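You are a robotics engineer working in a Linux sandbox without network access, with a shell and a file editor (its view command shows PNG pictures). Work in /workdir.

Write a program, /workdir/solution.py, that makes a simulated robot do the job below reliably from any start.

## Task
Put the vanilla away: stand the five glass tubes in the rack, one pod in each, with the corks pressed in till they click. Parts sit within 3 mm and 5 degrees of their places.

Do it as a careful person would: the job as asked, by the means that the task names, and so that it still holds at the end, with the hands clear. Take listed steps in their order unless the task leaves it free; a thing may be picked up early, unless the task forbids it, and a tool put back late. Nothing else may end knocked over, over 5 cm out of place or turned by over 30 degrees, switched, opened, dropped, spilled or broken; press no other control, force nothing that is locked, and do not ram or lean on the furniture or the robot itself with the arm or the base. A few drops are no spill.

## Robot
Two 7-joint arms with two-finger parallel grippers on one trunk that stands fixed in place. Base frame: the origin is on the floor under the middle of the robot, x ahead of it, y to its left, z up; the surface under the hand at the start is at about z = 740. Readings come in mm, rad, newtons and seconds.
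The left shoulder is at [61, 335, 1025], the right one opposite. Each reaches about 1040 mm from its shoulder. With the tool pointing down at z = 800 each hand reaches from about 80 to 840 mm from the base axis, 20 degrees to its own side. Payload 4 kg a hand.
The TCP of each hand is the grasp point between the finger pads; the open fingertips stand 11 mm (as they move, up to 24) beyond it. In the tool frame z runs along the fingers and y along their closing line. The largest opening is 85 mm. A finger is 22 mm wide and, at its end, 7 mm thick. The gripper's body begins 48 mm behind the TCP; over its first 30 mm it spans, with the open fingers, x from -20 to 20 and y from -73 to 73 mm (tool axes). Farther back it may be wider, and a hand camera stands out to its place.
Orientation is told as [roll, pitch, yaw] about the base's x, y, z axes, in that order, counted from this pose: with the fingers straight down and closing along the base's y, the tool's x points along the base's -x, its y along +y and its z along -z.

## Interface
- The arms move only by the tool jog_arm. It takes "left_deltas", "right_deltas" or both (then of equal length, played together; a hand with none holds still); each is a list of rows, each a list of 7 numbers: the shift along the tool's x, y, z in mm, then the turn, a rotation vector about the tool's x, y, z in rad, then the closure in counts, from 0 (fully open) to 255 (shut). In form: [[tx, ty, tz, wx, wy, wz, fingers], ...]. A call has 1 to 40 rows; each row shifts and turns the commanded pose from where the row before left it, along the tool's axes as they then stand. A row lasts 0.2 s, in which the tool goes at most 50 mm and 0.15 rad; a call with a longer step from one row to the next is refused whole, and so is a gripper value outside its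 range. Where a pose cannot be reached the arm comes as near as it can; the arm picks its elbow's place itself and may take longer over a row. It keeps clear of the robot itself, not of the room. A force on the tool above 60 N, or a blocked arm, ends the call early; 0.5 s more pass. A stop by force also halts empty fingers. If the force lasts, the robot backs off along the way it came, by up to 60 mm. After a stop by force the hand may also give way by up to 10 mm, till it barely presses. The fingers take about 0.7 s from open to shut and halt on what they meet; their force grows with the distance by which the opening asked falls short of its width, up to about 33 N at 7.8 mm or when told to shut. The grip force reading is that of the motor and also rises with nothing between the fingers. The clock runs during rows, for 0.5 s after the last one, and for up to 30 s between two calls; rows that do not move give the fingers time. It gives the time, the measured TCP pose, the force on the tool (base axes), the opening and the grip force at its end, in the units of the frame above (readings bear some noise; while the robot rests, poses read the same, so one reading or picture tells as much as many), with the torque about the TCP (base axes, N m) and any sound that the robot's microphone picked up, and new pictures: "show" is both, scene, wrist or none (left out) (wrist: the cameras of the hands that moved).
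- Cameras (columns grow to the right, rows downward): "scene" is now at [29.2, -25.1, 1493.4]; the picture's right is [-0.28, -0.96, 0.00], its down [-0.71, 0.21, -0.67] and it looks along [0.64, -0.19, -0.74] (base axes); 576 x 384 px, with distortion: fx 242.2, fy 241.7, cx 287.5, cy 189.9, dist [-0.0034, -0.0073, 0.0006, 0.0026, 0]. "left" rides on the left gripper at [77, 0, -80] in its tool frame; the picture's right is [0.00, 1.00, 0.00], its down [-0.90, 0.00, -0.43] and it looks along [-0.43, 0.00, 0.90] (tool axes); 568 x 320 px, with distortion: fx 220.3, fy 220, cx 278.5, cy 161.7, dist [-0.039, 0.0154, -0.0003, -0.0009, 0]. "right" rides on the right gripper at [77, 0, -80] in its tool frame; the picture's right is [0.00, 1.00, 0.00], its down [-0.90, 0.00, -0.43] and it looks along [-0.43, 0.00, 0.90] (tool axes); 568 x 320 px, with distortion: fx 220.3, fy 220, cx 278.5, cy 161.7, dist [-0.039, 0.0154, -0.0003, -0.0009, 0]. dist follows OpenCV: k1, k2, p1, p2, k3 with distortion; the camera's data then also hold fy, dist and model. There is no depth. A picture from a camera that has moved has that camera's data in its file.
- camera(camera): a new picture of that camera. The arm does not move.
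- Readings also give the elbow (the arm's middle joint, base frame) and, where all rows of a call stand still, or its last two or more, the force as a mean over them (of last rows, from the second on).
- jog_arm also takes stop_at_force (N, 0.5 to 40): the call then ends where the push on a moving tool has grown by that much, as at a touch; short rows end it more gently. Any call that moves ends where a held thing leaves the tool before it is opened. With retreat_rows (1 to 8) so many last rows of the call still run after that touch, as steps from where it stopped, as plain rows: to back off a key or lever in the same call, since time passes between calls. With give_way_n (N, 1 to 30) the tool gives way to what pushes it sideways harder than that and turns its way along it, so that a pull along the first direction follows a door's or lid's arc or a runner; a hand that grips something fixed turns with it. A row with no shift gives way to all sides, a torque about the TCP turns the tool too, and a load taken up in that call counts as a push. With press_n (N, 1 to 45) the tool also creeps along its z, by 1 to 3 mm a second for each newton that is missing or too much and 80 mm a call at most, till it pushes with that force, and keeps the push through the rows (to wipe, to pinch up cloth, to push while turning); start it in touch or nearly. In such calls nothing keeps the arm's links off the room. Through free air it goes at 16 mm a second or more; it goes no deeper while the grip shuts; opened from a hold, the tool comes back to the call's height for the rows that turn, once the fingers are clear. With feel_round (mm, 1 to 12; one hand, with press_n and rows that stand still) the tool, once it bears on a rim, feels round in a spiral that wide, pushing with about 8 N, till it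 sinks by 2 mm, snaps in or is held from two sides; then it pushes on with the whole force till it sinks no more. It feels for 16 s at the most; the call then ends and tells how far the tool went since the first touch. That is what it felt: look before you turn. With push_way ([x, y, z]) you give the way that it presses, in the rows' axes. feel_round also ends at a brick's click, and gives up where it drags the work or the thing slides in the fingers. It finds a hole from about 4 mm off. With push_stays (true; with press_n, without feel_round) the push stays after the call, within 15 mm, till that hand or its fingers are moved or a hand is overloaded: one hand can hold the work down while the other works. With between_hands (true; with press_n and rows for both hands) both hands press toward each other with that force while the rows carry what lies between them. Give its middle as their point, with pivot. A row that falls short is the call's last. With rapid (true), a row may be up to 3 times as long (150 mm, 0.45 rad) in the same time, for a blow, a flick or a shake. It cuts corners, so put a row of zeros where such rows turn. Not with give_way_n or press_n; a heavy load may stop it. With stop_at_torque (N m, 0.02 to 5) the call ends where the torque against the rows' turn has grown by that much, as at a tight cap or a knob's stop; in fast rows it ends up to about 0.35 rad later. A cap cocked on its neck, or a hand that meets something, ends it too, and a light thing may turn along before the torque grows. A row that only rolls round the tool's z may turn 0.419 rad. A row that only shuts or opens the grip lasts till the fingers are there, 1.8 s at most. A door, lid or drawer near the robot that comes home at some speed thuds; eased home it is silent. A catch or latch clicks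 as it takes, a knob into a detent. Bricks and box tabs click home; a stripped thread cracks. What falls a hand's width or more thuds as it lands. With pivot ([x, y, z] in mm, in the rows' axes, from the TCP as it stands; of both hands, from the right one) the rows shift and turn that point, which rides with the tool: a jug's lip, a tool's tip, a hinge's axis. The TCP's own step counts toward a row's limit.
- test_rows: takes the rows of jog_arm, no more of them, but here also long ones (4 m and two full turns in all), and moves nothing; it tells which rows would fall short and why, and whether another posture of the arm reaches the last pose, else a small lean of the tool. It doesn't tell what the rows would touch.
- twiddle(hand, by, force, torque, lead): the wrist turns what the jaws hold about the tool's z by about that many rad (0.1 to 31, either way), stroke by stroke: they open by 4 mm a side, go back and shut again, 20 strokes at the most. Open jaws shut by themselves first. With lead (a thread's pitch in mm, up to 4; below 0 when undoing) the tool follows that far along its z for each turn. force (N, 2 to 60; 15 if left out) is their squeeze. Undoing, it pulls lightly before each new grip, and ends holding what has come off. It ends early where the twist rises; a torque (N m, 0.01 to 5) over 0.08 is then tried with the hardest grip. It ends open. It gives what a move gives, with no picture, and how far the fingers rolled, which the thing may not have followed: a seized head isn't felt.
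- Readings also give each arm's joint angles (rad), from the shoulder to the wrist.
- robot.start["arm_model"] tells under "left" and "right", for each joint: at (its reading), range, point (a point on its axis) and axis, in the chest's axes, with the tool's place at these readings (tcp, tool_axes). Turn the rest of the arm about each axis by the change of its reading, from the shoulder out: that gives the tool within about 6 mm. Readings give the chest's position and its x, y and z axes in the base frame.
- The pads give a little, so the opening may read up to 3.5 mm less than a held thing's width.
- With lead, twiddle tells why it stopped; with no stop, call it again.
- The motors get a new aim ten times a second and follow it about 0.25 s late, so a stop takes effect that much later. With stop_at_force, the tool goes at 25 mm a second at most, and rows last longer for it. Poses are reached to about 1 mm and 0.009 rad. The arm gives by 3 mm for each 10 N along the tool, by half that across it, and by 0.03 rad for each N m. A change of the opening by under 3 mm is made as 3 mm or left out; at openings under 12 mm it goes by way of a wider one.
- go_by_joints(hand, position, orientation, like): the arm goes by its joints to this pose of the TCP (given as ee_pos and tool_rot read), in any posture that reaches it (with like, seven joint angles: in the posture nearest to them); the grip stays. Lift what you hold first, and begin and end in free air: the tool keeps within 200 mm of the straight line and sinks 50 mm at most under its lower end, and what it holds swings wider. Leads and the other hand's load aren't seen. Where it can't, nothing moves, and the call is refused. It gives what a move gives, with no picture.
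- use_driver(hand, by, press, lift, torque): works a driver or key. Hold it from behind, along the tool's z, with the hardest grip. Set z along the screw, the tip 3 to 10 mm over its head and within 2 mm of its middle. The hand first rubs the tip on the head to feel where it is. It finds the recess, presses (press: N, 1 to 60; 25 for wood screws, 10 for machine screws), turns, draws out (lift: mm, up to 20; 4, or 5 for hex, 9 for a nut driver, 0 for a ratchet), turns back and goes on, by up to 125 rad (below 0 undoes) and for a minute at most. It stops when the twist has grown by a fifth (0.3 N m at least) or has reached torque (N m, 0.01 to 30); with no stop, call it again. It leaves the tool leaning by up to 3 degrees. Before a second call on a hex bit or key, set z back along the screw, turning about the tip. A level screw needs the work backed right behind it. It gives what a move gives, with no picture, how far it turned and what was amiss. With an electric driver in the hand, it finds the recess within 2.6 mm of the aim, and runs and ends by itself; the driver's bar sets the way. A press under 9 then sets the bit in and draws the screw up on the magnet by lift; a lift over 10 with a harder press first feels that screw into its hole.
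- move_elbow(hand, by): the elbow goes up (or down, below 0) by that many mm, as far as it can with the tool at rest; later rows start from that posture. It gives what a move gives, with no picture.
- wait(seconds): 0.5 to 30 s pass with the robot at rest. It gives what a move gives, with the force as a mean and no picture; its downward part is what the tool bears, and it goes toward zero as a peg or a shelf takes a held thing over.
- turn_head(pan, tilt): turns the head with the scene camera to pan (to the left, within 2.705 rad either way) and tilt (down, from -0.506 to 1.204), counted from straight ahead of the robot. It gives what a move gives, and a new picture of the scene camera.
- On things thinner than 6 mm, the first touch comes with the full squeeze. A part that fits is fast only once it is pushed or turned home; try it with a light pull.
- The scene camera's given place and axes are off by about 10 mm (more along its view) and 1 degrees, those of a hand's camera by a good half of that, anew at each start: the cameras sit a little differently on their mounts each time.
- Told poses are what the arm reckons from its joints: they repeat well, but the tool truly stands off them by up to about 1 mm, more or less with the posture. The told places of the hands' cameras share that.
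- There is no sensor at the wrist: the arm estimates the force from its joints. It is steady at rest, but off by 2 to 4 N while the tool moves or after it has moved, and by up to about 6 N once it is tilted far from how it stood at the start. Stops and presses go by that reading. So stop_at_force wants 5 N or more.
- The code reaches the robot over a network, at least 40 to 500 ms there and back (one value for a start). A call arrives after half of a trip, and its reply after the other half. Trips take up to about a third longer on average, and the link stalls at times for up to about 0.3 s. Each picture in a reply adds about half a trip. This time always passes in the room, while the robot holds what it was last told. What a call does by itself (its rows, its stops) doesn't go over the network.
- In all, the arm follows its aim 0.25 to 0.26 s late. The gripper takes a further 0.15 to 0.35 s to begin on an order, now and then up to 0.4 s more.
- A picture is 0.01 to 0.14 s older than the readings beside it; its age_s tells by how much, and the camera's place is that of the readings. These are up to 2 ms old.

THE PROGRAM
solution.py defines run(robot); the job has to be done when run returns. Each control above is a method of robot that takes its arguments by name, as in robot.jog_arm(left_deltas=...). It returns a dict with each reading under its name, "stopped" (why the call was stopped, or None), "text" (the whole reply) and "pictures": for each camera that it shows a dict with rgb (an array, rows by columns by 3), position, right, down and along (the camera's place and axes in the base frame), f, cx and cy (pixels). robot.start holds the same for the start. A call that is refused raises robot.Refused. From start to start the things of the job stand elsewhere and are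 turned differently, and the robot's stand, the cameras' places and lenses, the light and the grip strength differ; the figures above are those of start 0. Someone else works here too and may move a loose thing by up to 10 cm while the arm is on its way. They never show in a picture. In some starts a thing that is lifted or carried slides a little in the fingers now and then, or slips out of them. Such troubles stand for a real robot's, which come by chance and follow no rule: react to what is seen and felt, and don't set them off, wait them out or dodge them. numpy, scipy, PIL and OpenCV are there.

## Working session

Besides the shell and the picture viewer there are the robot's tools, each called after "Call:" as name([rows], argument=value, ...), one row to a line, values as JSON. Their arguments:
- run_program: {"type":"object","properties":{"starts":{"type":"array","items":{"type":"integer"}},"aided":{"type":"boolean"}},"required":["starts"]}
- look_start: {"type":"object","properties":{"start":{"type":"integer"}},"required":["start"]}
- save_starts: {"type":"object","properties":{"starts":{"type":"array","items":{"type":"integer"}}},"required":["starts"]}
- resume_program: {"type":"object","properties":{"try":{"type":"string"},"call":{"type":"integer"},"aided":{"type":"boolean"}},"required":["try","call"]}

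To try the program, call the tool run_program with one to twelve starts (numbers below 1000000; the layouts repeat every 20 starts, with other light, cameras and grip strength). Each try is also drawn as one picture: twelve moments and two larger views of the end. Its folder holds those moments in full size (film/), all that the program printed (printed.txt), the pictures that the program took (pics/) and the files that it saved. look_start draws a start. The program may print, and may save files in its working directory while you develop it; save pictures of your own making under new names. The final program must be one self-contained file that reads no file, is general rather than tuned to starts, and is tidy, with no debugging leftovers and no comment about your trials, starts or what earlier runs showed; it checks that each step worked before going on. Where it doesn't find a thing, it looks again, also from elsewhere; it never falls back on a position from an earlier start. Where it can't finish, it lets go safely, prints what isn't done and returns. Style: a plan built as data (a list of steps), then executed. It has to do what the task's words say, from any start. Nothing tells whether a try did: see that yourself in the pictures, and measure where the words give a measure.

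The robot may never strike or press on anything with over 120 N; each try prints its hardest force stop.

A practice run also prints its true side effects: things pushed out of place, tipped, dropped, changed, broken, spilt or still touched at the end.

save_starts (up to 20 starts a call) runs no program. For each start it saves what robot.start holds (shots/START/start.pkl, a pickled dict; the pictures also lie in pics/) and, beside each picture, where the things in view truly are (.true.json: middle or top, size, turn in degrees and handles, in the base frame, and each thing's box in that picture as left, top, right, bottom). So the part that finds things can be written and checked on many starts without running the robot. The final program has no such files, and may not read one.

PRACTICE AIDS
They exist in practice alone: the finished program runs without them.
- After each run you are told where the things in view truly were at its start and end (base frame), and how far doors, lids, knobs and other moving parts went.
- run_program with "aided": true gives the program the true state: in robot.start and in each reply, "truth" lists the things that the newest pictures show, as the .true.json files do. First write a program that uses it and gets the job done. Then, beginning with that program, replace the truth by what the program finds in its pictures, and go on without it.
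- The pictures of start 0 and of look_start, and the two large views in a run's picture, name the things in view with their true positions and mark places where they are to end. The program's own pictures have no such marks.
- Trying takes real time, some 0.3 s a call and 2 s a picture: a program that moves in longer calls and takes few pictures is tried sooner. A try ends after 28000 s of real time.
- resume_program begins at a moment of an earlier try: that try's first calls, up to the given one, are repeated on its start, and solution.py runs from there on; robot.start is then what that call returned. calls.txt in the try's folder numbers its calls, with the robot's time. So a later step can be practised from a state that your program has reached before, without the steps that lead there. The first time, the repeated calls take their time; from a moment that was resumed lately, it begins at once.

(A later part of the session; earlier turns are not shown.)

Call:
run_program(starts=[37,31,33,39,27,30,35,34,36,38,20,21], aided=true)

```text
start 37: the program ran to its end; ended at 930 s after 622 calls; force stops 0; side effects: none; picture: runs/011_start37/film.png
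truly, at the start (base frame, mm): tube rack middle [547.0, -53.0, 784.0], turned -87.0 degrees; glass tube middle [602.0, 379.0, 766.0], turned -95.0 degrees; whole vanilla pod middle [598.0, -250.0, 764.0], turned -90.0 degrees; glass tube middle [597.0, 323.0, 766.0], turned -95.0 degrees; whole vanilla pod middle [598.0, -298.0, 764.0], turned -90.0 degrees; glass tube middle [592.0, 267.0, 766.0], turned -95.0 degrees; whole vanilla pod middle [598.0, -346.0, 764.0], turned -90.0 degrees; glass tube middle [587.0, 211.0, 766.0], turned -95.0 degrees; whole vanilla pod middle [598.0, -394.0, 764.0], turned -90.0 degrees; glass tube middle [581.0, 156.0, 766.0], turned -95.0 degrees; whole vanilla pod middle [598.0, -442.0, 764.0], turned -90.0 degrees; cork stopper middle [498.0, -391.0, 763.0], turned -134.0 degrees; cork stopper middle [438.0, -117.0, 753.0], turned 77.0 degrees; cork stopper middle [738.0, -415.0, 753.0], turned -89.0 degrees; cork stopper middle [474.0, -498.0, 753.0], turned -135.0 degrees; cork stopper middle [366.0, -436.0, 753.0], turned -153.0 degrees
truly, at the end (base frame, mm): tube rack middle [547.0, -52.0, 784.0], turned -86.0 degrees; glass tube middle [547.0, -51.0, 838.0], turned -134.0 degrees; whole vanilla pod middle [556.0, -148.0, 828.0], turned -36.0 degrees; glass tube middle [551.0, -99.0, 838.0], turned -139.0 degrees; whole vanilla pod middle [552.0, -103.0, 829.0], turned -40.0 degrees; glass tube middle [540.0, 44.0, 838.0], turned -139.0 degrees; whole vanilla pod middle [548.0, -55.0, 829.0], turned -40.0 degrees; glass tube middle [543.0, -3.0, 838.0], turned -133.0 degrees; whole vanilla pod middle [542.0, 40.0, 829.0], turned -40.0 degrees; glass tube middle [555.0, -148.0, 838.0], turned -140.0 degrees; whole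 vanilla pod middle [547.0, -7.0, 829.0], turned -40.0 degrees; cork stopper middle [555.0, -148.0, 920.0], turned -85.0 degrees; cork stopper middle [547.0, -51.0, 920.0], turned 127.0 degrees; cork stopper middle [551.0, -99.0, 920.0], turned 84.0 degrees; cork stopper middle [540.0, 44.0, 920.0], turned -176.0 degrees; cork stopper middle [543.0, -3.0, 920.0], turned -134.0 degrees
   [call 433] set a cork in tube 2: the cork had to be set down to be taken anew
   [call 488] set a cork in tube 2: the cork is seen differently at each look
All five tubes are filled and corked.
calls 622 time 930.0 cpu 102

start 31: the program ran to its end; ended at 911 s after 579 calls; force stops 0; side effects: none; picture: runs/011_start31/film.png
truly, at the start (base frame, mm): tube rack middle [565.0, 2.0, 784.0], turned -90.0 degrees; glass tube middle [575.0, 437.0, 766.0], turned -94.0 degrees; whole vanilla pod middle [627.0, -194.0, 764.0], turned -88.0 degrees; glass tube middle [571.0, 381.0, 766.0], turned -94.0 degrees; whole vanilla pod middle [629.0, -242.0, 764.0], turned -88.0 degrees; glass tube middle [567.0, 325.0, 766.0], turned -94.0 degrees; whole vanilla pod middle [631.0, -290.0, 764.0], turned -88.0 degrees; glass tube middle [563.0, 269.0, 766.0], turned -94.0 degrees; whole vanilla pod middle [632.0, -338.0, 764.0], turned -88.0 degrees; glass tube middle [559.0, 213.0, 766.0], turned -94.0 degrees; whole vanilla pod middle [634.0, -386.0, 764.0], turned -88.0 degrees; cork stopper middle [656.0, -18.0, 753.0], turned -149.0 degrees; cork stopper middle [649.0, -89.0, 753.0], turned 99.0 degrees; cork stopper middle [614.0, -447.0, 753.0], turned -179.0 degrees; cork stopper middle [391.0, -174.0, 753.0], turned -38.0 degrees; cork stopper middle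 [529.0, -422.0, 763.0], turned -54.0 degrees
truly, at the end (base frame, mm): tube rack middle [565.0, 2.0, 784.0], turned -90.0 degrees; glass tube middle [565.0, 98.0, 838.0], turned -135.0 degrees; whole vanilla pod middle [564.0, -2.0, 829.0], turned -44.0 degrees; glass tube middle [565.0, -94.0, 838.0], turned -139.0 degrees; whole vanilla pod middle [568.0, -95.0, 829.0], turned -29.0 degrees; glass tube middle [565.0, 3.0, 838.0], turned -135.0 degrees; whole vanilla pod middle [568.0, -49.0, 829.0], turned -45.0 degrees; glass tube middle [565.0, 51.0, 838.0], turned -134.0 degrees; whole vanilla pod middle [564.0, 94.0, 829.0], turned -44.0 degrees; glass tube middle [565.0, -46.0, 838.0], turned -132.0 degrees; whole vanilla pod middle [568.0, 47.0, 829.0], turned -44.0 degrees; cork stopper middle [565.0, -46.0, 920.0], turned -164.0 degrees; cork stopper middle [565.0, 3.0, 920.0], turned 25.0 degrees; cork stopper middle [565.0, 51.0, 920.0], turned -98.0 degrees; cork stopper middle [565.0, 98.0, 920.0], turned 8.0 degrees; cork stopper middle [565.0, -94.0, 920.0], turned -9.0 degrees
   heard thud at call 253 put a pod in tube 5 insert
All five tubes are filled and corked.
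calls 578 time 910.6 cpu 97

start 33: the program ran to its end; ended at 909 s after 580 calls; force stops 0; side effects: none; picture: runs/011_start33/film.png
truly, at the start (base frame, mm): tube rack middle [598.0, 10.0, 784.0], turned -90.0 degrees; glass tube middle [627.0, 425.0, 766.0], turned -83.0 degrees; whole vanilla pod middle [648.0, -200.0, 764.0], turned -90.0 degrees; glass tube middle [634.0, 369.0, 766.0], turned -83.0 degrees; whole vanilla pod middle [648.0, -248.0, 764.0], turned -90.0 degrees; glass tube middle [641.0, 314.0, 766.0], turned -83.0 degrees; whole vanilla pod middle [648.0, -296.0, 764.0], turned -90.0 degrees; glass tube middle [647.0, 258.0, 766.0], turned -83.0 degrees; whole vanilla pod middle [648.0, -344.0, 764.0], turned -90.0 degrees; glass tube middle [654.0, 202.0, 766.0], turned -83.0 degrees; whole vanilla pod middle [648.0, -392.0, 764.0], turned -90.0 degrees; cork stopper middle [547.0, -371.0, 763.0], turned 102.0 degrees; cork stopper middle [490.0, -452.0, 753.0], turned 167.0 degrees; cork stopper middle [601.0, -467.0, 753.0], turned 116.0 degrees; cork stopper middle [672.0, -88.0, 753.0], turned 105.0 degrees; cork stopper middle [437.0, -212.0, 753.0], turned -2.0 degrees
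truly, at the end (base frame, mm): tube rack middle [598.0, 10.0, 784.0], turned -90.0 degrees; glass tube middle [598.0, 59.0, 838.0], turned -136.0 degrees; whole vanilla pod middle [599.0, -42.0, 829.0], turned -44.0 degrees; glass tube middle [598.0, -86.0, 838.0], turned -138.0 degrees; whole vanilla pod middle [598.0, -90.0, 829.0], turned -46.0 degrees; glass tube middle [598.0, 11.0, 838.0], turned -134.0 degrees; whole vanilla pod middle [602.0, 56.0, 829.0], turned -44.0 degrees; glass tube middle [598.0, 107.0, 838.0], turned -134.0 degrees; whole vanilla pod middle [602.0, 7.0, 829.0], turned -45.0 degrees; glass tube middle [598.0, -37.0, 838.0], turned -134.0 degrees; whole vanilla pod middle [597.0, 102.0, 829.0], turned -44.0 degrees; cork stopper middle [598.0, -86.0, 920.0], turned 147.0 degrees; cork stopper middle [598.0, 106.0, 920.0], turned -78.0 degrees; cork stopper middle [598.0, -37.0, 920.0], turned 162.0 degrees; cork stopper middle [598.0, 11.0, 920.0], turned 0.0 degrees; cork stopper middle [598.0, 59.0, 920.0], turned 43.0 degrees
All five tubes are filled and corked.
calls 579 time 908.5 cpu 99

start 39: the program ran to its end; ended at 959 s after 612 calls; force stops 0; side effects: none; picture: runs/011_start39/film.png
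truly, at the start (base frame, mm): tube rack middle [553.0, -94.0, 784.0], turned -85.0 degrees; glass tube middle [556.0, 318.0, 766.0], turned -94.0 degrees; whole vanilla pod middle [598.0, -300.0, 764.0], turned -90.0 degrees; glass tube middle [552.0, 262.0, 766.0], turned -94.0 degrees; whole vanilla pod middle [598.0, -348.0, 764.0], turned -90.0 degrees; glass tube middle [548.0, 206.0, 766.0], turned -94.0 degrees; whole vanilla pod middle [598.0, -396.0, 764.0], turned -90.0 degrees; glass tube middle [544.0, 150.0, 766.0], turned -94.0 degrees; whole vanilla pod middle [598.0, -444.0, 764.0], turned -90.0 degrees; glass tube middle [540.0, 94.0, 766.0], turned -94.0 degrees; whole vanilla pod middle [598.0, -492.0, 764.0], turned -90.0 degrees; cork stopper middle [642.0, -44.0, 753.0], turned -14.0 degrees; cork stopper middle [688.0, -251.0, 753.0], turned -150.0 degrees; cork stopper middle [665.0, -159.0, 753.0], turned -33.0 degrees; cork stopper middle [536.0, -546.0, 753.0], turned 45.0 degrees; cork stopper middle [432.0, -244.0, 753.0], turned -94.0 degrees
truly, at the end (base frame, mm): tube rack middle [552.0, -93.0, 784.0], turned -86.0 degrees; glass tube middle [548.0, -45.0, 838.0], turned -128.0 degrees; whole vanilla pod middle [545.0, -1.0, 829.0], turned -40.0 degrees; glass tube middle [545.0, 3.0, 838.0], turned -141.0 degrees; whole vanilla pod middle [556.0, -145.0, 829.0], turned -40.0 degrees; glass tube middle [552.0, -93.0, 838.0], turned -113.0 degrees; whole vanilla pod middle [560.0, -191.0, 829.0], turned -61.0 degrees; glass tube middle [556.0, -140.0, 838.0], turned -127.0 degrees; whole vanilla pod middle [552.0, -48.0, 829.0], turned -43.0 degrees; glass tube middle [559.0, -189.0, 838.0], turned -123.0 degrees; whole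 vanilla pod middle [553.0, -97.0, 829.0], turned -39.0 degrees; cork stopper middle [559.0, -189.0, 920.0], turned 5.0 degrees; cork stopper middle [545.0, 3.0, 920.0], turned 151.0 degrees; cork stopper middle [548.0, -45.0, 920.0], turned 16.0 degrees; cork stopper middle [552.0, -93.0, 920.0], turned 4.0 degrees; cork stopper middle [556.0, -140.0, 920.0], turned 16.0 degrees
   [call 71] stand a tube in hole 1: the left arm does not reach its pose
All five tubes are filled and corked.
calls 612 time 959.3 cpu 104

start 27: the program ran to its end; ended at 885 s after 581 calls; force stops 0; side effects: none; picture: runs/011_start27/film.png
truly, at the start (base frame, mm): tube rack middle [550.0, 49.0, 784.0], turned -104.0 degrees; glass tube middle [571.0, 473.0, 766.0], turned -94.0 degrees; whole vanilla pod middle [598.0, -150.0, 764.0], turned -90.0 degrees; glass tube middle [567.0, 417.0, 766.0], turned -94.0 degrees; whole vanilla pod middle [598.0, -198.0, 764.0], turned -90.0 degrees; glass tube middle [563.0, 361.0, 766.0], turned -94.0 degrees; whole vanilla pod middle [598.0, -246.0, 764.0], turned -90.0 degrees; glass tube middle [558.0, 305.0, 766.0], turned -94.0 degrees; whole vanilla pod middle [598.0, -294.0, 764.0], turned -90.0 degrees; glass tube middle [554.0, 250.0, 766.0], turned -94.0 degrees; whole vanilla pod middle [598.0, -342.0, 764.0], turned -90.0 degrees; cork stopper middle [433.0, -87.0, 753.0], turned -6.0 degrees; cork stopper middle [463.0, -413.0, 753.0], turned 157.0 degrees; cork stopper middle [417.0, 37.0, 753.0], turned -123.0 degrees; cork stopper middle [539.0, -409.0, 753.0], turned -27.0 degrees; cork stopper middle [386.0, -229.0, 753.0], turned 14.0 degrees
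truly, at the end (base frame, mm): tube rack middle [549.0, 50.0, 784.0], turned -105.0 degrees; glass tube middle [561.0, 97.0, 838.0], turned -150.0 degrees; whole vanilla pod middle [552.0, 46.0, 829.0], turned -59.0 degrees; glass tube middle [537.0, 4.0, 838.0], turned -148.0 degrees; whole vanilla pod middle [560.0, 92.0, 829.0], turned -59.0 degrees; glass tube middle [526.0, -44.0, 838.0], turned -150.0 degrees; whole vanilla pod middle [526.0, -46.0, 829.0], turned -31.0 degrees; glass tube middle [549.0, 50.0, 838.0], turned -146.0 degrees; whole vanilla pod middle [539.0, -1.0, 829.0], turned -39.0 degrees; glass tube middle [573.0, 143.0, 838.0], turned -143.0 degrees; whole vanilla pod middle [572.0, 139.0, 829.0], turned -57.0 degrees; cork stopper middle [526.0, -44.0, 920.0], turned -35.0 degrees; cork stopper middle [549.0, 50.0, 920.0], turned -173.0 degrees; cork stopper middle [573.0, 143.0, 920.0], turned 177.0 degrees; cork stopper middle [537.0, 4.0, 920.0], turned 3.0 degrees; cork stopper middle [561.0, 97.0, 920.0], turned 43.0 degrees
   [call 345] put a pod in tube 2: the pod met something 6 mm above its place
All five tubes are filled and corked.
calls 580 time 884.6 cpu 96

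start 30: the program ran to its end; ended at 887 s after 563 calls; force stops 0; side effects: none; picture: runs/011_start30/film.png
truly, at the start (base frame, mm): tube rack middle [540.0, -54.0, 784.0], turned -89.0 degrees; glass tube middle [561.0, 380.0, 766.0], turned -81.0 degrees; whole vanilla pod middle [604.0, -247.0, 764.0], turned -91.0 degrees; glass tube middle [570.0, 324.0, 766.0], turned -81.0 degrees; whole vanilla pod middle [604.0, -295.0, 764.0], turned -91.0 degrees; glass tube middle [579.0, 269.0, 766.0], turned -81.0 degrees; whole vanilla pod middle [603.0, -343.0, 764.0], turned -91.0 degrees; glass tube middle [588.0, 214.0, 766.0], turned -81.0 degrees; whole vanilla pod middle [602.0, -391.0, 764.0], turned -91.0 degrees; glass tube middle [597.0, 159.0, 766.0], turned -81.0 degrees; whole vanilla pod middle [602.0, -439.0, 764.0], turned -91.0 degrees; cork stopper middle [496.0, -336.0, 763.0], turned -38.0 degrees; cork stopper middle [628.0, -163.0, 753.0], turned -97.0 degrees; cork stopper middle [422.0, -332.0, 753.0], turned -81.0 degrees; cork stopper middle [436.0, -174.0, 753.0], turned -21.0 degrees; cork stopper middle [423.0, -513.0, 753.0], turned 23.0 degrees
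truly, at the end (base frame, mm): tube rack middle [540.0, -54.0, 784.0], turned -89.0 degrees; glass tube middle [541.0, -150.0, 838.0], turned -138.0 degrees; whole vanilla pod middle [544.0, -153.0, 829.0], turned -51.0 degrees; glass tube middle [540.0, -102.0, 838.0], turned -134.0 degrees; whole vanilla pod middle [543.0, -105.0, 829.0], turned -46.0 degrees; glass tube middle [539.0, -5.0, 838.0], turned -136.0 degrees; whole vanilla pod middle [538.0, 38.0, 829.0], turned -44.0 degrees; glass tube middle [539.0, 43.0, 838.0], turned -145.0 degrees; whole vanilla pod middle [540.0, -57.0, 829.0], turned -85.0 degrees; glass tube middle [540.0, -54.0, 838.0], turned -135.0 degrees; whole vanilla pod middle [537.0, -9.0, 829.0], turned -87.0 degrees; cork stopper middle [541.0, -150.0, 920.0], turned 8.0 degrees; cork stopper middle [539.0, 43.0, 920.0], turned -82.0 degrees; cork stopper middle [540.0, -102.0, 920.0], turned -35.0 degrees; cork stopper middle [539.0, -5.0, 920.0], turned 25.0 degrees; cork stopper middle [540.0, -54.0, 920.0], turned 69.0 degrees
   [call 337] put a pod in tube 2: the pod met something 5 mm above its place
All five tubes are filled and corked.
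calls 562 time 887.1 cpu 97

start 35: the program ran to its end; ended at 834 s after 561 calls; force stops 0; side effects: none; picture: runs/011_start35/film.png
truly, at the start (base frame, mm): tube rack middle [626.0, -101.0, 784.0], turned -86.0 degrees; glass tube middle [611.0, 323.0, 766.0], turned -87.0 degrees; whole vanilla pod middle [658.0, -302.0, 764.0], turned -90.0 degrees; glass tube middle [613.0, 267.0, 766.0], turned -87.0 degrees; whole vanilla pod middle [658.0, -350.0, 764.0], turned -90.0 degrees; glass tube middle [616.0, 211.0, 766.0], turned -87.0 degrees; whole vanilla pod middle [658.0, -398.0, 764.0], turned -90.0 degrees; glass tube middle [618.0, 155.0, 766.0], turned -87.0 degrees; whole vanilla pod middle [659.0, -446.0, 764.0], turned -90.0 degrees; glass tube middle [621.0, 99.0, 766.0], turned -87.0 degrees; whole vanilla pod middle [659.0, -494.0, 764.0], turned -90.0 degrees; cork stopper middle [498.0, -448.0, 763.0], turned -89.0 degrees; cork stopper middle [508.0, -178.0, 753.0], turned -1.0 degrees; cork stopper middle [488.0, -239.0, 753.0], turned -58.0 degrees; cork stopper middle [460.0, -155.0, 753.0], turned -114.0 degrees; cork stopper middle [454.0, -385.0, 753.0], turned 44.0 degrees
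truly, at the end (base frame, mm): tube rack middle [627.0, -101.0, 784.0], turned -86.0 degrees; glass tube middle [630.0, -148.0, 838.0], turned -130.0 degrees; whole vanilla pod middle [633.0, -152.0, 829.0], turned -40.0 degrees; glass tube middle [633.0, -197.0, 838.0], turned -129.0 degrees; whole vanilla pod middle [633.0, -200.0, 829.0], turned -18.0 degrees; glass tube middle [626.0, -100.0, 838.0], turned -133.0 degrees; whole vanilla pod middle [626.0, -103.0, 829.0], turned -42.0 degrees; glass tube middle [623.0, -53.0, 838.0], turned -134.0 degrees; whole vanilla pod middle [627.0, -55.0, 829.0], turned -48.0 degrees; glass tube middle [619.0, -5.0, 838.0], turned -131.0 degrees; whole vanilla pod middle [622.0, -9.0, 829.0], turned -40.0 degrees; cork stopper middle [633.0, -197.0, 920.0], turned -39.0 degrees; cork stopper middle [630.0, -148.0, 920.0], turned 49.0 degrees; cork stopper middle [623.0, -53.0, 920.0], turned -69.0 degrees; cork stopper middle [619.0, -5.0, 920.0], turned -65.0 degrees; cork stopper middle [626.0, -100.0, 920.0], turned -177.0 degrees
All five tubes are filled and corked.
calls 560 time 834.4 cpu 99

start 34: the program ran to its end; ended at 1114 s after 629 calls; force stops 0; side effects: none; picture: runs/011_start34/film.png
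truly, at the start (base frame, mm): tube rack middle [604.0, 116.0, 784.0], turned -90.0 degrees; glass tube middle [632.0, 538.0, 766.0], turned -96.0 degrees; whole vanilla pod middle [676.0, -91.0, 764.0], turned -92.0 degrees; glass tube middle [626.0, 483.0, 766.0], turned -96.0 degrees; whole vanilla pod middle [674.0, -139.0, 764.0], turned -92.0 degrees; glass tube middle [621.0, 427.0, 766.0], turned -96.0 degrees; whole vanilla pod middle [672.0, -187.0, 764.0], turned -92.0 degrees; glass tube middle [615.0, 371.0, 766.0], turned -96.0 degrees; whole vanilla pod middle [671.0, -235.0, 764.0], turned -92.0 degrees; glass tube middle [609.0, 316.0, 766.0], turned -96.0 degrees; whole vanilla pod middle [669.0, -283.0, 764.0], turned -92.0 degrees; cork stopper middle [457.0, 3.0, 753.0], turned 122.0 degrees; cork stopper middle [705.0, 106.0, 753.0], turned 102.0 degrees; cork stopper middle [415.0, -230.0, 753.0], turned 70.0 degrees; cork stopper middle [456.0, 68.0, 753.0], turned -106.0 degrees; cork stopper middle [488.0, -117.0, 753.0], turned -79.0 degrees
truly, at the end (base frame, mm): tube rack middle [602.0, 118.0, 784.0], turned -91.0 degrees; glass tube middle [603.0, 214.0, 838.0], turned -139.0 degrees; whole vanilla pod middle [604.0, 20.0, 829.0], turned -29.0 degrees; glass tube middle [602.0, 118.0, 838.0], turned -135.0 degrees; whole vanilla pod middle [605.0, 115.0, 829.0], turned -46.0 degrees; glass tube middle [600.0, 22.0, 838.0], turned -144.0 degrees; whole vanilla pod middle [604.0, 66.0, 829.0], turned -47.0 degrees; glass tube middle [601.0, 70.0, 838.0], turned -137.0 degrees; whole vanilla pod middle [606.0, 164.0, 829.0], turned -47.0 degrees; glass tube middle [603.0, 166.0, 838.0], turned -135.0 degrees; whole vanilla pod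 middle [606.0, 213.0, 828.0], turned -48.0 degrees; cork stopper middle [600.0, 22.0, 920.0], turned 76.0 degrees; cork stopper middle [601.0, 70.0, 920.0], turned 86.0 degrees; cork stopper middle [603.0, 214.0, 920.0], turned 145.0 degrees; cork stopper middle [602.0, 118.0, 920.0], turned -152.0 degrees; cork stopper middle [603.0, 166.0, 920.0], turned -38.0 degrees
   [call 439] set a cork in tube 2: the cork has been moved
All five tubes are filled and corked.
calls 628 time 1114.1 cpu 120

start 36: the program ran to its end; ended at 989 s after 530 calls; force stops 0; side effects: none; picture: runs/011_start36/film.png
truly, at the start (base frame, mm): tube rack middle [657.0, 58.0, 784.0], turned -98.0 degrees; glass tube middle [662.0, 477.0, 766.0], turned -84.0 degrees; whole vanilla pod middle [721.0, -146.0, 764.0], turned -92.0 degrees; glass tube middle [668.0, 422.0, 766.0], turned -84.0 degrees; whole vanilla pod middle [719.0, -194.0, 764.0], turned -92.0 degrees; glass tube middle [673.0, 366.0, 766.0], turned -84.0 degrees; whole vanilla pod middle [717.0, -242.0, 764.0], turned -92.0 degrees; glass tube middle [679.0, 310.0, 766.0], turned -84.0 degrees; whole vanilla pod middle [715.0, -290.0, 764.0], turned -92.0 degrees; glass tube middle [684.0, 254.0, 766.0], turned -84.0 degrees; whole vanilla pod middle [714.0, -338.0, 764.0], turned -92.0 degrees; cork stopper middle [499.0, 117.0, 753.0], turned -168.0 degrees; cork stopper middle [491.0, -69.0, 753.0], turned 95.0 degrees; cork stopper middle [464.0, -300.0, 753.0], turned 177.0 degrees; cork stopper middle [607.0, -142.0, 763.0], turned 119.0 degrees; cork stopper middle [625.0, -403.0, 753.0], turned 102.0 degrees
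truly, at the end (base frame, mm): tube rack middle [657.0, 58.0, 784.0], turned -98.0 degrees; glass tube middle [670.0, 153.0, 838.0], turned -148.0 degrees; whole vanilla pod middle [643.0, -39.0, 829.0], turned -51.0 degrees; glass tube middle [651.0, 12.0, 838.0], turned -152.0 degrees; whole vanilla pod middle [673.0, 149.0, 829.0], turned -53.0 degrees; glass tube middle [664.0, 107.0, 838.0], turned -151.0 degrees; whole vanilla pod middle [659.0, 55.0, 829.0], turned -53.0 degrees; glass tube middle [657.0, 59.0, 838.0], turned -141.0 degrees; whole vanilla pod middle [665.0, 103.0, 829.0], turned -53.0 degrees; glass tube middle [644.0, -37.0, 838.0], turned -152.0 degrees; whole vanilla pod middle [650.0, 8.0, 829.0], turned -53.0 degrees; cork stopper middle [651.0, 12.0, 920.0], turned 139.0 degrees; cork stopper middle [491.0, -69.0, 753.0], turned 95.0 degrees; cork stopper middle [464.0, -300.0, 753.0], turned 177.0 degrees; cork stopper middle [644.0, -37.0, 920.0], turned 156.0 degrees; cork stopper middle [625.0, -403.0, 753.0], turned 102.0 degrees
   [call 455] set a cork in tube 3: no free way for the right hand
   [call 459] set a cork in tube 3: no free way for the right hand
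   [call 463] set a cork in tube 3: no free way for the right hand
   [call 469] set a cork in tube 3: no free way for the right hand
   [call 473] set a cork in tube 3: no free way for the right hand
   [call 477] set a cork in tube 3: no free way for the right hand
   [call 477] set a cork in tube 4: no free way for the right hand
   [call 481] set a cork in tube 4: no free way for the right hand
   [call 487] set a cork in tube 4: no free way for the right hand
   [call 493] set a cork in tube 4: no free way for the right hand
   [call 497] set a cork in tube 4: no free way for the right hand
   [call 503] set a cork in tube 4: no free way for the right hand
   [call 503] set a cork in tube 5: no free way for the right hand
   [call 507] set a cork in tube 5: no free way for the right hand
   [call 513] set a cork in tube 5: no free way for the right hand
   [call 517] set a cork in tube 5: no free way for the right hand
   [call 523] set a cork in tube 5: no free way for the right hand
   [call 529] set a cork in tube 5: no free way for the right hand
Not done: set a cork in tube 3; press the cork of tube 3 till it clicks; set a cork in tube 4; press the cork of tube 4 till it clicks; set a cork in tube 5; press the cork of tube 5 till it clicks
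calls 530 time 989.1 cpu 98

start 38: the program ran to its end; ended at 1075 s after 589 calls; force stops 0; side effects: none; picture: runs/011_start38/film.png
truly, at the start (base frame, mm): tube rack middle [593.0, 66.0, 784.0], turned -90.0 degrees; glass tube middle [673.0, 486.0, 766.0], turned -106.0 degrees; whole vanilla pod middle [648.0, -150.0, 764.0], turned -90.0 degrees; glass tube middle [658.0, 432.0, 766.0], turned -106.0 degrees; whole vanilla pod middle [648.0, -198.0, 764.0], turned -90.0 degrees; glass tube middle [643.0, 378.0, 766.0], turned -106.0 degrees; whole vanilla pod middle [648.0, -246.0, 764.0], turned -90.0 degrees; glass tube middle [628.0, 324.0, 766.0], turned -106.0 degrees; whole vanilla pod middle [648.0, -294.0, 764.0], turned -90.0 degrees; glass tube middle [613.0, 270.0, 766.0], turned -106.0 degrees; whole vanilla pod middle [648.0, -342.0, 764.0], turned -90.0 degrees; cork stopper middle [505.0, 174.0, 753.0], turned -64.0 degrees; cork stopper middle [652.0, -410.0, 753.0], turned 43.0 degrees; cork stopper middle [450.0, -115.0, 753.0], turned -123.0 degrees; cork stopper middle [548.0, -328.0, 763.0], turned 178.0 degrees; cork stopper middle [494.0, -416.0, 753.0], turned 93.0 degrees
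truly, at the end (base frame, mm): tube rack middle [591.0, 65.0, 784.0], turned -90.0 degrees; glass tube middle [590.0, 160.0, 838.0], turned -135.0 degrees; whole vanilla pod middle [594.0, 14.0, 829.0], turned -48.0 degrees; glass tube middle [590.0, 65.0, 838.0], turned -137.0 degrees; whole vanilla pod middle [592.0, -36.0, 829.0], turned -45.0 degrees; glass tube middle [590.0, -31.0, 838.0], turned -140.0 degrees; whole vanilla pod middle [590.0, 61.0, 829.0], turned -45.0 degrees; glass tube middle [591.0, 17.0, 838.0], turned -121.0 degrees; whole vanilla pod middle [591.0, 156.0, 829.0], turned -45.0 degrees; glass tube middle [590.0, 113.0, 838.0], turned -136.0 degrees; whole vanilla pod middle [590.0, 109.0, 829.0], turned -45.0 degrees; cork stopper middle [591.0, 17.0, 920.0], turned -139.0 degrees; cork stopper middle [590.0, 65.0, 920.0], turned 87.0 degrees; cork stopper middle [590.0, 160.0, 920.0], turned -78.0 degrees; cork stopper middle [590.0, -31.0, 920.0], turned -138.0 degrees; cork stopper middle [590.0, 113.0, 920.0], turned 137.0 degrees
All five tubes are filled and corked.
calls 588 time 1075.0 cpu 97

start 20: the program ran to its end; ended at 957 s after 593 calls; force stops 0; side effects: none; picture: runs/011_start20/film.png
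truly, at the start (base frame, mm): tube rack middle [603.0, -55.0, 784.0], turned -84.0 degrees; glass tube middle [656.0, 382.0, 766.0], turned -97.0 degrees; whole vanilla pod middle [652.0, -252.0, 764.0], turned -91.0 degrees; glass tube middle [649.0, 326.0, 766.0], turned -97.0 degrees; whole vanilla pod middle [651.0, -300.0, 764.0], turned -91.0 degrees; glass tube middle [642.0, 271.0, 766.0], turned -97.0 degrees; whole vanilla pod middle [651.0, -348.0, 764.0], turned -91.0 degrees; glass tube middle [634.0, 215.0, 766.0], turned -97.0 degrees; whole vanilla pod middle [651.0, -396.0, 764.0], turned -91.0 degrees; glass tube middle [627.0, 160.0, 766.0], turned -97.0 degrees; whole vanilla pod middle [650.0, -444.0, 764.0], turned -91.0 degrees; cork stopper middle [472.0, -213.0, 753.0], turned -22.0 degrees; cork stopper middle [427.0, -360.0, 753.0], turned 18.0 degrees; cork stopper middle [653.0, -523.0, 753.0], turned 52.0 degrees; cork stopper middle [482.0, -162.0, 753.0], turned -1.0 degrees; cork stopper middle [448.0, -276.0, 753.0], turned 121.0 degrees
truly, at the end (base frame, mm): tube rack middle [600.0, -53.0, 784.0], turned -83.0 degrees; glass tube middle [606.0, -101.0, 838.0], turned -127.0 degrees; whole vanilla pod middle [612.0, -152.0, 829.0], turned -38.0 degrees; glass tube middle [612.0, -148.0, 838.0], turned -130.0 degrees; whole vanilla pod middle [599.0, -8.0, 829.0], turned -37.0 degrees; glass tube middle [590.0, 43.0, 838.0], turned -131.0 degrees; whole vanilla pod middle [601.0, -57.0, 829.0], turned -37.0 degrees; glass tube middle [600.0, -53.0, 838.0], turned -128.0 degrees; whole vanilla pod middle [609.0, -104.0, 829.0], turned -37.0 degrees; glass tube middle [594.0, -5.0, 838.0], turned -120.0 degrees; whole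 vanilla pod middle [589.0, 38.0, 829.0], turned -38.0 degrees; cork stopper middle [612.0, -148.0, 920.0], turned 60.0 degrees; cork stopper middle [594.0, -5.0, 920.0], turned 69.0 degrees; cork stopper middle [606.0, -101.0, 920.0], turned 104.0 degrees; cork stopper middle [590.0, 43.0, 920.0], turned 50.0 degrees; cork stopper middle [600.0, -53.0, 920.0], turned 173.0 degrees
All five tubes are filled and corked.
calls 593 time 956.6 cpu 100

start 21: the program ran to its end; ended at 793 s after 561 calls; force stops 0; side effects: none; picture: runs/011_start21/film.png
truly, at the start (base frame, mm): tube rack middle [567.0, 25.0, 784.0], turned -83.0 degrees; glass tube middle [561.0, 437.0, 766.0], turned -92.0 degrees; whole vanilla pod middle [617.0, -194.0, 764.0], turned -96.0 degrees; glass tube middle [559.0, 381.0, 766.0], turned -92.0 degrees; whole vanilla pod middle [611.0, -242.0, 764.0], turned -96.0 degrees; glass tube middle [557.0, 325.0, 766.0], turned -92.0 degrees; whole vanilla pod middle [606.0, -289.0, 764.0], turned -96.0 degrees; glass tube middle [554.0, 269.0, 766.0], turned -92.0 degrees; whole vanilla pod middle [601.0, -337.0, 764.0], turned -96.0 degrees; glass tube middle [552.0, 213.0, 766.0], turned -92.0 degrees; whole vanilla pod middle [596.0, -385.0, 764.0], turned -96.0 degrees; cork stopper middle [376.0, -254.0, 753.0], turned -56.0 degrees; cork stopper middle [466.0, -57.0, 753.0], turned -5.0 degrees; cork stopper middle [558.0, -481.0, 753.0], turned 4.0 degrees; cork stopper middle [610.0, -485.0, 753.0], turned 25.0 degrees; cork stopper middle [439.0, -475.0, 753.0], turned -161.0 degrees
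truly, at the end (base frame, mm): tube rack middle [566.0, 25.0, 784.0], turned -83.0 degrees; glass tube middle [561.0, 74.0, 838.0], turned -137.0 degrees; whole vanilla pod middle [580.0, -73.0, 829.0], turned -64.0 degrees; glass tube middle [579.0, -70.0, 838.0], turned -137.0 degrees; whole vanilla pod middle [573.0, -26.0, 829.0], turned -36.0 degrees; glass tube middle [566.0, 26.0, 838.0], turned -127.0 degrees; whole vanilla pod middle [569.0, 22.0, 829.0], turned -37.0 degrees; glass tube middle [554.0, 121.0, 838.0], turned -137.0 degrees; whole vanilla pod middle [554.0, 116.0, 829.0], turned -38.0 degrees; glass tube middle [572.0, -22.0, 838.0], turned -116.0 degrees; whole vanilla pod middle [565.0, 73.0, 829.0], turned -37.0 degrees; cork stopper middle [572.0, -22.0, 920.0], turned 25.0 degrees; cork stopper middle [554.0, 121.0, 920.0], turned 44.0 degrees; cork stopper middle [579.0, -70.0, 920.0], turned 59.0 degrees; cork stopper middle [561.0, 74.0, 920.0], turned 78.0 degrees; cork stopper middle [566.0, 26.0, 920.0], turned -117.0 degrees
All five tubes are filled and corked.
calls 561 time 793.3 cpu 95
```

```bash
cd /workdir; echo ==36; awk '/^STEP set a cork in tube 3/{f=1} f' runs/011_start36/log.txt | head -50 | cut -c1-230; echo ==39; grep -n "" runs/011_start39/log.txt | awk -F: '$1>=118 && $1<=165' | cut -c1-230
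```

```text
==36
STEP set a cork in tube 3 cpu 90
  452 700.0 jog r take 6 [605.9, -313.2, 866.6] w 38.9 F [0.4, -0.3, 0.5] [-0.46, 0.78, -0.85, 1.63, 0.81, 0.88, -0.68]  
  453 700.9 jog r take 1 [605.9, -313.5, 866.6] w 38.9 F [0.4, 0.1, 0.6] [-0.46, 0.78, -0.85, 1.63, 0.82, 0.87, -0.68]  
  454 PIC take right
FIT look_again cork 0.30 [ 623.2 -408.1  753.5] tilt 180 err [-1.8 -5.1  0. ] 180.0deg foot [-1.8 -5.1 27. ] (tilt 0)
FIT check cork 0.30 [ 623.2 -408.2  753.5] tilt 180 err [-1.8 -5.2  0. ] 180.0deg foot [-1.8 -5.2 27. ] (tilt 0)
  455 704.5 jog l park 11 [469.5, 430.5, 1029.0] w 0.0 F [0.2, 1.3, 1.3] [-1.31, 0.41, -1.38, 1.8, 0.47, 1.03, -0.19]  
TROUBLE Setback no free way for the right hand
  456 709.0 jog l witness 18 [601.5, 192.8, 970.4] w 9.9 F [0.8, 2.0, 1.3] [-0.81, 1.01, -1.56, 1.87, 1.28, 0.74, 1.18]  
  457 709.9 jog l witness 1 [601.5, 193.2, 970.5] w 9.9 F [0.7, 2.2, 1.2] [-0.81, 1.01, -1.56, 1.87, 1.28, 0.74, 1.18]  
  458 PIC witness left
FIT shows cork 0.11 [658.4  59.8 920.8] tilt 0 err [ 7.4 47.8  1.3] 0.1deg foot [ 7.5 47.8  1.3] (tilt 0)
  459 714.6 jog l park 18 [469.8, 429.8, 1028.9] w 9.9 F [0.3, -0.1, 1.6] [-1.31, 0.42, -1.39, 1.79, 0.49, 1.04, -0.21]  
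TROUBLE Setback no free way for the right hand
  460 720.0 jog l witness 22 [676.5, 202.6, 970.3] w 9.9 F [-0.8, 1.6, 2.1] [-0.63, 1.37, -1.8, 1.26, 1.05, 1.27, 2.18]  
  461 720.8 jog l witness 1 [676.4, 203.1, 970.3] w 9.9 F [-0.9, 1.7, 1.9] [-0.63, 1.37, -1.8, 1.26, 1.05, 1.27, 2.18]  
  462 PIC witness left
FIT shows cork 0.10 [655.4  60.3 920.3] tilt 0 err [ 4.4 48.3  0.8] 0.1deg foot [ 4.4 48.3  0.8] (tilt 0)
  463 726.5 jog l park 22 [469.5, 430.3, 1028.1] w 9.9 F [0.0, 0.0, 2.7] [-1.31, 0.44, -1.41, 1.8, 0.51, 1.04, -0.24]  
TROUBLE Setback no free way for the right hand
  464 731.5 jog l witness 21 [638.7, 202.8, 970.0] w 9.9 F [-0.5, 2.4, -0.1] [-0.76, 1.26, -1.72, 1.61, 1.16, 1.01, 1.71]  
  465 736.7 go_ l witness 0 [638.2, 203.6, 971.4] w 9.9 F [-2.8, 2.5, -0.2] [-0.61, 0.71, -0.87, 1.61, -0.1, 0.61, 2.66]  
  466 737.6 jog l witness 1 [638.2, 203.6, 971.3] w 9.9 F [-2.7, 2.5, -0.1] [-0.61, 0.71, -0.86, 1.61, -0.1, 0.61, 2.66]  
  467 PIC witness left
FIT shows cork 0.13 [656.3  58.4 920.6] tilt 0 err [ 5.3 46.4  1.1] 0.1deg foot [ 5.3 46.4  1.1] (tilt 0)
  468 742.7 jog l park 20 [469.6, 429.4, 1029.5] w 9.9 F [-0.6, 0.5, 1.3] [-0.43, 0.13, -0.15, 1.82, -0.07, 0.95, 0.31]  
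  469 746.6 go_ l park 0 [469.5, 429.9, 1029.7] w 9.9 F [1.3, 0.8, 2.7] [-1.29, 0.39, -1.34, 1.79, 0.45, 1.03, -0.18]  
TROUBLE Setback no free way for the right hand
  470 751.1 jog l witness 18 [601.2, 193.2, 970.7] w 9.9 F [-1.1, 1.4, -1.5] [-0.82, 0.98, -1.53, 1.87, 1.25, 0.7, 1.2]  
  471 751.9 jog l witness 1 [601.0, 193.0, 970.8] w 9.9 F [-0.2, 0.9, -1.0] [-0.82, 0.98, -1.54, 1.87, 1.25, 0.7, 1.21]  
  472 PIC witness left
FIT shows cork 0.11 [657.4  60.5 921. ] tilt 0 err [ 6.4 48.5  1.5] 0.0deg foot [ 6.4 48.5  1.5] (tilt 0)
  473 756.6 jog l park 18 [470.3, 430.0, 1030.1] w 9.9 F [-1.0, 0.9, 1.6] [-1.3, 0.4, -1.36, 1.79, 0.45, 1.02, -0.18]  
TROUBLE Setback no free way for the right hand
  474 762.1 jog l witness 22 [677.2, 202.1, 971.6] w 9.9 F [-0.2, 1.5, 0.8] [-0.63, 1.35, -1.78, 1.25, 1.02, 1.25, 2.19]  
  475 762.9 jog l witness 1 [677.2, 202.4, 971.7] w 9.9 F [-0.5, 1.6, 0.9] [-0.63, 1.35, -1.78, 1.25, 1.02, 1.25, 2.19]  
  476 PIC witness left
FIT shows cork 0.10 [654.6  60.3 919.9] tilt 0 err [ 3.6 48.3  0.4] 0.0deg foot [ 3.6 48.3  0.4] (tilt 0)
  477 768.4 jog l park 22 [470.0, 429.7, 1030.1] w 9.9 F [0.9, 0.3, 0.9] [-1.31, 0.42, -1.38, 1.79, 0.48, 1.03, -0.21]  
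TROUBLE Setback no free way for the right hand
STEP let go cpu 93
STEP let go cpu 93
STEP set a cork in tube 4 cpu 93
TROUBLE Setback no free way for the right hand
  478 773.0 jog l witness 18 [608.4, 240.2, 971.6] w 9.9 F [-0.4, 1.5, -0.4] [-0.91, 1.08, -1.62, 1.84, 1.23, 0.81, 1.34]  
  479 773.9 jog l witness 1 [608.3, 240.6, 971.9] w 9.9 F [-0.3, 1.6, -0.4] [-0.91, 1.08, -1.62, 1.84, 1.23, 0.81, 1.34]  
  480 PIC witness left
FIT shows cork 0.09 [665.4 107.2 920.7] tilt 0 err [14.4 95.2  1.2] 0.1deg foot [14.4 95.3  1.2] (tilt 0)
  481 778.6 jog l park 18 [470.5, 430.0, 1030.5] w 9.9 F [0.6, 0.5, 3.4] [-1.31, 0.44, -1.41, 1.79, 0.51, 1.05, -0.23]  
TROUBLE Setback no free way for the right hand
==39
118:STOCK pod [ 598.3 -348.1  764.8] 0
119:STOCK pod [ 598.7 -396.1  764.5] 0
120:STOCK cork [643.  -43.4 753.6] 0
121:STOCK cork [ 432.5 -244.5  754. ] 0
122:STOCK cork [ 537.1 -546.1  753.9] 0
123:STOCK cork [ 666.3 -158.8  753.7] 0
124:STOCK cork [ 689.7 -252.7  753.8] 0
125:STEP stand a tube in hole 1 cpu 56
126:  70 156.4 jog l take 40 [494.5, 289.0, 983.0] w 35.2 F [2.6, -0.3, -1.2] [-3.06, -0.87, -2.11, 1.63, -1.17, 2.05, 1.15]  
127:  71 158.1 jog l take 4 [537.9, 154.8, 990.5] w 35.2 F [1.4, 1.3, -0.2] [-2.38, -0.7, -1.89, 1.64, -1.15, 1.52, 0.61]  
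128:TROUBLE Setback the left arm does not reach its pose
129:  72 162.6 jog r witness 18 [499.1, -321.9, 971.6] w 10.0 F [0.3, -1.7, -0.4] [-1.32, 1.04, -1.77, 2.13, 1.15, 0.75, 1.38]  
130:  73 163.6 jog r witness 1 [498.9, -322.0, 971.6] w 10.0 F [0.7, -2.2, -0.2] [-1.32, 1.04, -1.77, 2.13, 1.15, 0.76, 1.38]  
131:  74 PIC witness right
132:FIT shows tube 0.04 [ 558.5 -193.1  836.4] tilt 0 err [  18.5 -287.1   69.9] 90.4deg foot [  98.8 -292.7  -10.1] (tilt 90)
133:  75 172.7 jog l take 40 [526.1, 272.1, 1004.3] w 35.2 F [0.6, -0.7, -1.8] [-3.06, -0.86, -2.21, 1.42, -1.17, 2.05, 0.81]  
134:  76 175.6 jog l take 9 [520.4, 329.2, 1021.1] w 35.2 F [0.7, -1.3, 0.5] [-2.1, -0.68, -1.52, 1.74, -0.75, 1.16, 0.66]  
135:  77 181.1 go_ l take 0 [553.6, 199.3, 948.7] w 35.2 F [0.8, 1.0, 0.3] [-0.29, 0.68, -0.82, 1.43, 0.38, 1.18, -0.48]  
136:  78 182.2 jog l take 2 [553.0, 198.4, 868.6] w 35.2 F [0.4, 0.3, 1.8] [-0.26, 0.78, -0.77, 1.55, 0.46, 0.98, -0.52]  
137:  79 183.1 jog l take 1 [553.0, 198.9, 869.0] w 35.2 F [0.3, 0.4, 1.7] [-0.27, 0.78, -0.77, 1.55, 0.46, 0.98, -0.52]  
138:  80 PIC take left
139:FIT look_again tube 0.48 [540.7  92.3 763.8] tilt 90 err [ 0.7 -1.7 -2.7] 0.3deg foot [ 0.7 -2.1 -2.8] (tilt 90)
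140:FIT check tube 0.48 [540.7  92.3 763.8] tilt 90 err [ 0.7 -1.7 -2.7] 0.3deg foot [ 0.7 -2.1 -2.8] (tilt 90)
141:  81 185.4 jog l take 3 [566.0, 92.2, 847.7] w 35.2 F [-0.9, 0.6, -0.7] [-0.01, 0.87, -0.71, 1.41, 0.48, 1.0, -0.68]  
142:  82 186.3 jog l take 1 [565.9, 92.3, 847.6] w 35.2 F [0.4, -1.6, 1.9] [-0.01, 0.87, -0.71, 1.41, 0.48, 0.99, -0.68]  
143:  83 PIC take left
144:FIT look_again tube 0.50 [541.   94.4 767.1] tilt 90 err [1.  0.4 0.6] 0.3deg foot [0.9 0.1 0.6] (tilt 90)
145:FIT check tube 0.55 [540.7  94.4 767. ] tilt 90 err [0.7 0.4 0.5] 0.3deg foot [ 0.7 -0.   0.6] (tilt 90)
146:  84 188.6 jog l closeon 3 [565.9, 94.7, 808.8] w 35.2 F [0.3, -0.3, 1.9] [-0.0, 0.92, -0.68, 1.45, 0.51, 0.9, -0.69]  
147:  85 190.4 jog l closeon 4 [566.3, 94.7, 781.3] w 35.2 F [0.9, 0.5, 3.0] [0.01, 0.96, -0.65, 1.46, 0.52, 0.85, -0.7]  
148:FEEL closeon  drop 28.0 left 0.5
149:  86 191.5 jog l closeon 2 [566.4, 94.7, 781.4] w 35.2 F [0.5, 0.8, 2.8] [0.01, 0.96, -0.65, 1.46, 0.52, 0.84, -0.7]  
150:  87 192.5 jog l closeon 1 [566.4, 94.7, 781.4] w 35.2 F [0.6, 0.7, 3.0] [0.01, 0.96, -0.65, 1.46, 0.52, 0.84, -0.7]  
151:  88 PIC closeon left
152:FIT check tube 0.61 [540.3  94.3 767. ] tilt 90 err [0.3 0.3 0.5] 0.3deg foot [ 0.3 -0.2  0.6] (tilt 90)
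153:  89 194.4 jog l closeon 1 [566.3, 94.7, 781.4] w 23.6 F [0.0, -0.1, 3.0] [0.01, 0.96, -0.65, 1.46, 0.52, 0.85, -0.7]  
154:  90 195.5 jog l closeon 2 [565.5, 94.9, 831.6] w 23.6 F [0.7, 0.7, -1.2] [-0.02, 0.89, -0.7, 1.43, 0.5, 0.95, -0.69]  
155:  91 200.7 jog l lineup 18 [550.8, -180.2, 972.4] w 23.6 F [-1.1, -2.8, -2.9] [0.76, 0.94, -0.18, 2.0, -0.18, -1.39, 0.18]  
156:  92 201.6 jog l lineup 1 [550.8, -180.7, 955.6] w 23.6 F [0.8, -2.4, -2.3] [0.77, 0.98, -0.17, 1.99, -0.17, -1.42, 0.17]  
157:  93 202.5 jog r witness 1 [499.2, -322.2, 971.4] w 10.0 F [1.3, -1.5, -0.6] [-1.32, 1.04, -1.76, 2.13, 1.15, 0.75, 1.38]  
158:  94 203.5 jog r witness 1 [499.2, -322.2, 971.4] w 10.0 F [1.2, -1.5, -0.5] [-1.32, 1.04, -1.76, 2.13, 1.15, 0.75, 1.38]  
159:  95 PIC witness right
160:  96 204.7 jog l lineup 1 [550.7, -180.6, 955.7] w 23.6 F [0.8, -2.2, -2.2] [0.76, 0.98, -0.17, 1.99, -0.17, -1.42, 0.17]  
161:  97 PIC lineup left
162:FIT follow_rack rack 0.42 [552.2 -93.7 740. ]  err [-0.8  0.3] 0.4
163:RACK err [-0.4  0.1] 0.3
164:FIT in_hand tube 0.36 [ 561.5 -189.6  930.1] tilt 0 err [-0.5 -0.6  1.1] 0.2deg foot [-0.7 -0.7  1.1] (tilt 0)
165:HELD tube kept prior err [-0.2 -0.8  1.3] 0.2deg foot [-0.4 -0.7  1.3] (tilt 0)
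```

```bash
cd /workdir && python tools/stats.py 011_ 2>&1 | cut -c1-220; grep -h "^ROUND" runs/011_*/log.txt | sort | uniq -c | sort -k4 | awk '{printf "%s:%s(%s) ", $3,$5,$1}'
```

```text
adopt cork                     64 8
adopt pod                      74 30
adopt tube                     63 0
dark                           60 [0.36 0.39 0.54 0.67 0.71]
err check cork                189 [ 0.1   0.22  0.78  6.18 61.88]
err check pod                 180 [0.2  0.28 0.82 1.49 1.93]
err check tube                181 [0.   0.2  0.64 2.18 4.37]
err find_fixture rack          13 [0.1  0.16 0.5  1.18 1.39]
err follow_rack rack          201 [0.   0.2  0.76 1.7  5.1 ]
err in_hand cork               64 [0.   0.3  0.72 1.91 2.28]
err in_hand pod                74 [0.14 0.86 1.97 3.34 3.96]
err in_hand tube               63 [0.14 0.22 0.94 2.66 3.74]
err look_again cork           130 [ 0.    0.21  0.69  6.17 25.04]
err look_again pod            120 [0.14 0.22 0.76 1.41 1.84]
err look_again tube           121 [0.1  0.2  0.73 2.26 4.28]
err prior cork                 64 [0.1  0.2  0.54 1.42 2.64]
err prior pod                  74 [0.22 0.49 1.62 2.74 3.71]
err prior tube                 63 [0.1  0.14 0.81 2.09 3.22]
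err rack                      201 [0.1  0.2  0.64 1.39 4.54]
err shows cork                 17 [ 45.82  45.91  96.28 144.3  145.01]
err shows tube                 61 [  0.45   0.63   1.55   2.91 308.93]
left closeon                  179 [-1.1 -0.9 -0.1  0.5  0.9]
left insert cork               57 [2.2  2.5  3.6  4.56 8.5 ]
left insert pod                62 [-0.6  -0.18  1.15  4.12  5.9 ]
left insert tube               60 [ 5.3   5.59  6.4  72.7  74.4 ]
left press                     57 [ 7.9  8.   8.7  9.6 10.1]
left setdown cork               1 [2.6 2.6 2.6 2.6 2.6]
sup cal                        24 [0.42 0.43 0.49 0.54 0.55]
sup check cork                189 [0.02 0.22 0.35 0.54 0.6 ]
sup check pod                 180 [0.5  0.54 0.62 0.65 0.66]
sup check tube                181 [0.29 0.42 0.53 0.63 0.66]
sup find_fixture board         13 [0.32 0.33 0.37 0.4  0.43]
sup find_fixture card          13 [0.57 0.58 0.65 0.75 0.78]
sup find_fixture rack          13 [0.41 0.42 0.45 0.48 0.48]
sup find_fixture table         13 [0.57 0.59 0.65 0.69 0.7 ]
sup find_fixture tray          13 [0.38 0.39 0.44 0.52 0.56]
sup follow_rack rack          201 [0.24 0.35 0.43 0.51 0.61]
sup in_hand cork               64 [0.2  0.23 0.45 0.5  0.52]
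sup in_hand pod                74 [0.33 0.38 0.46 0.57 0.62]
sup in_hand tube               63 [0.31 0.32 0.36 0.43 0.44]
sup look_again cork           130 [0.18 0.21 0.31 0.57 0.59]
sup look_again pod            120 [0.5  0.53 0.6  0.64 0.66]
sup look_again tube           121 [0.29 0.4  0.51 0.59 0.6 ]
sup shows cork                 17 [0.07 0.08 0.09 0.11 0.13]
sup shows tube                 61 [0.04 0.29 0.36 0.42 0.45]
cork:0.8(1) tube:65.3(1) tube:65.5(1) tube:65.7(1) tube:65.8(1) tube:66.1(1) tube:66.2(1) tube:66.3(1) tube:67.3(1) tube:67.7(1) 
```

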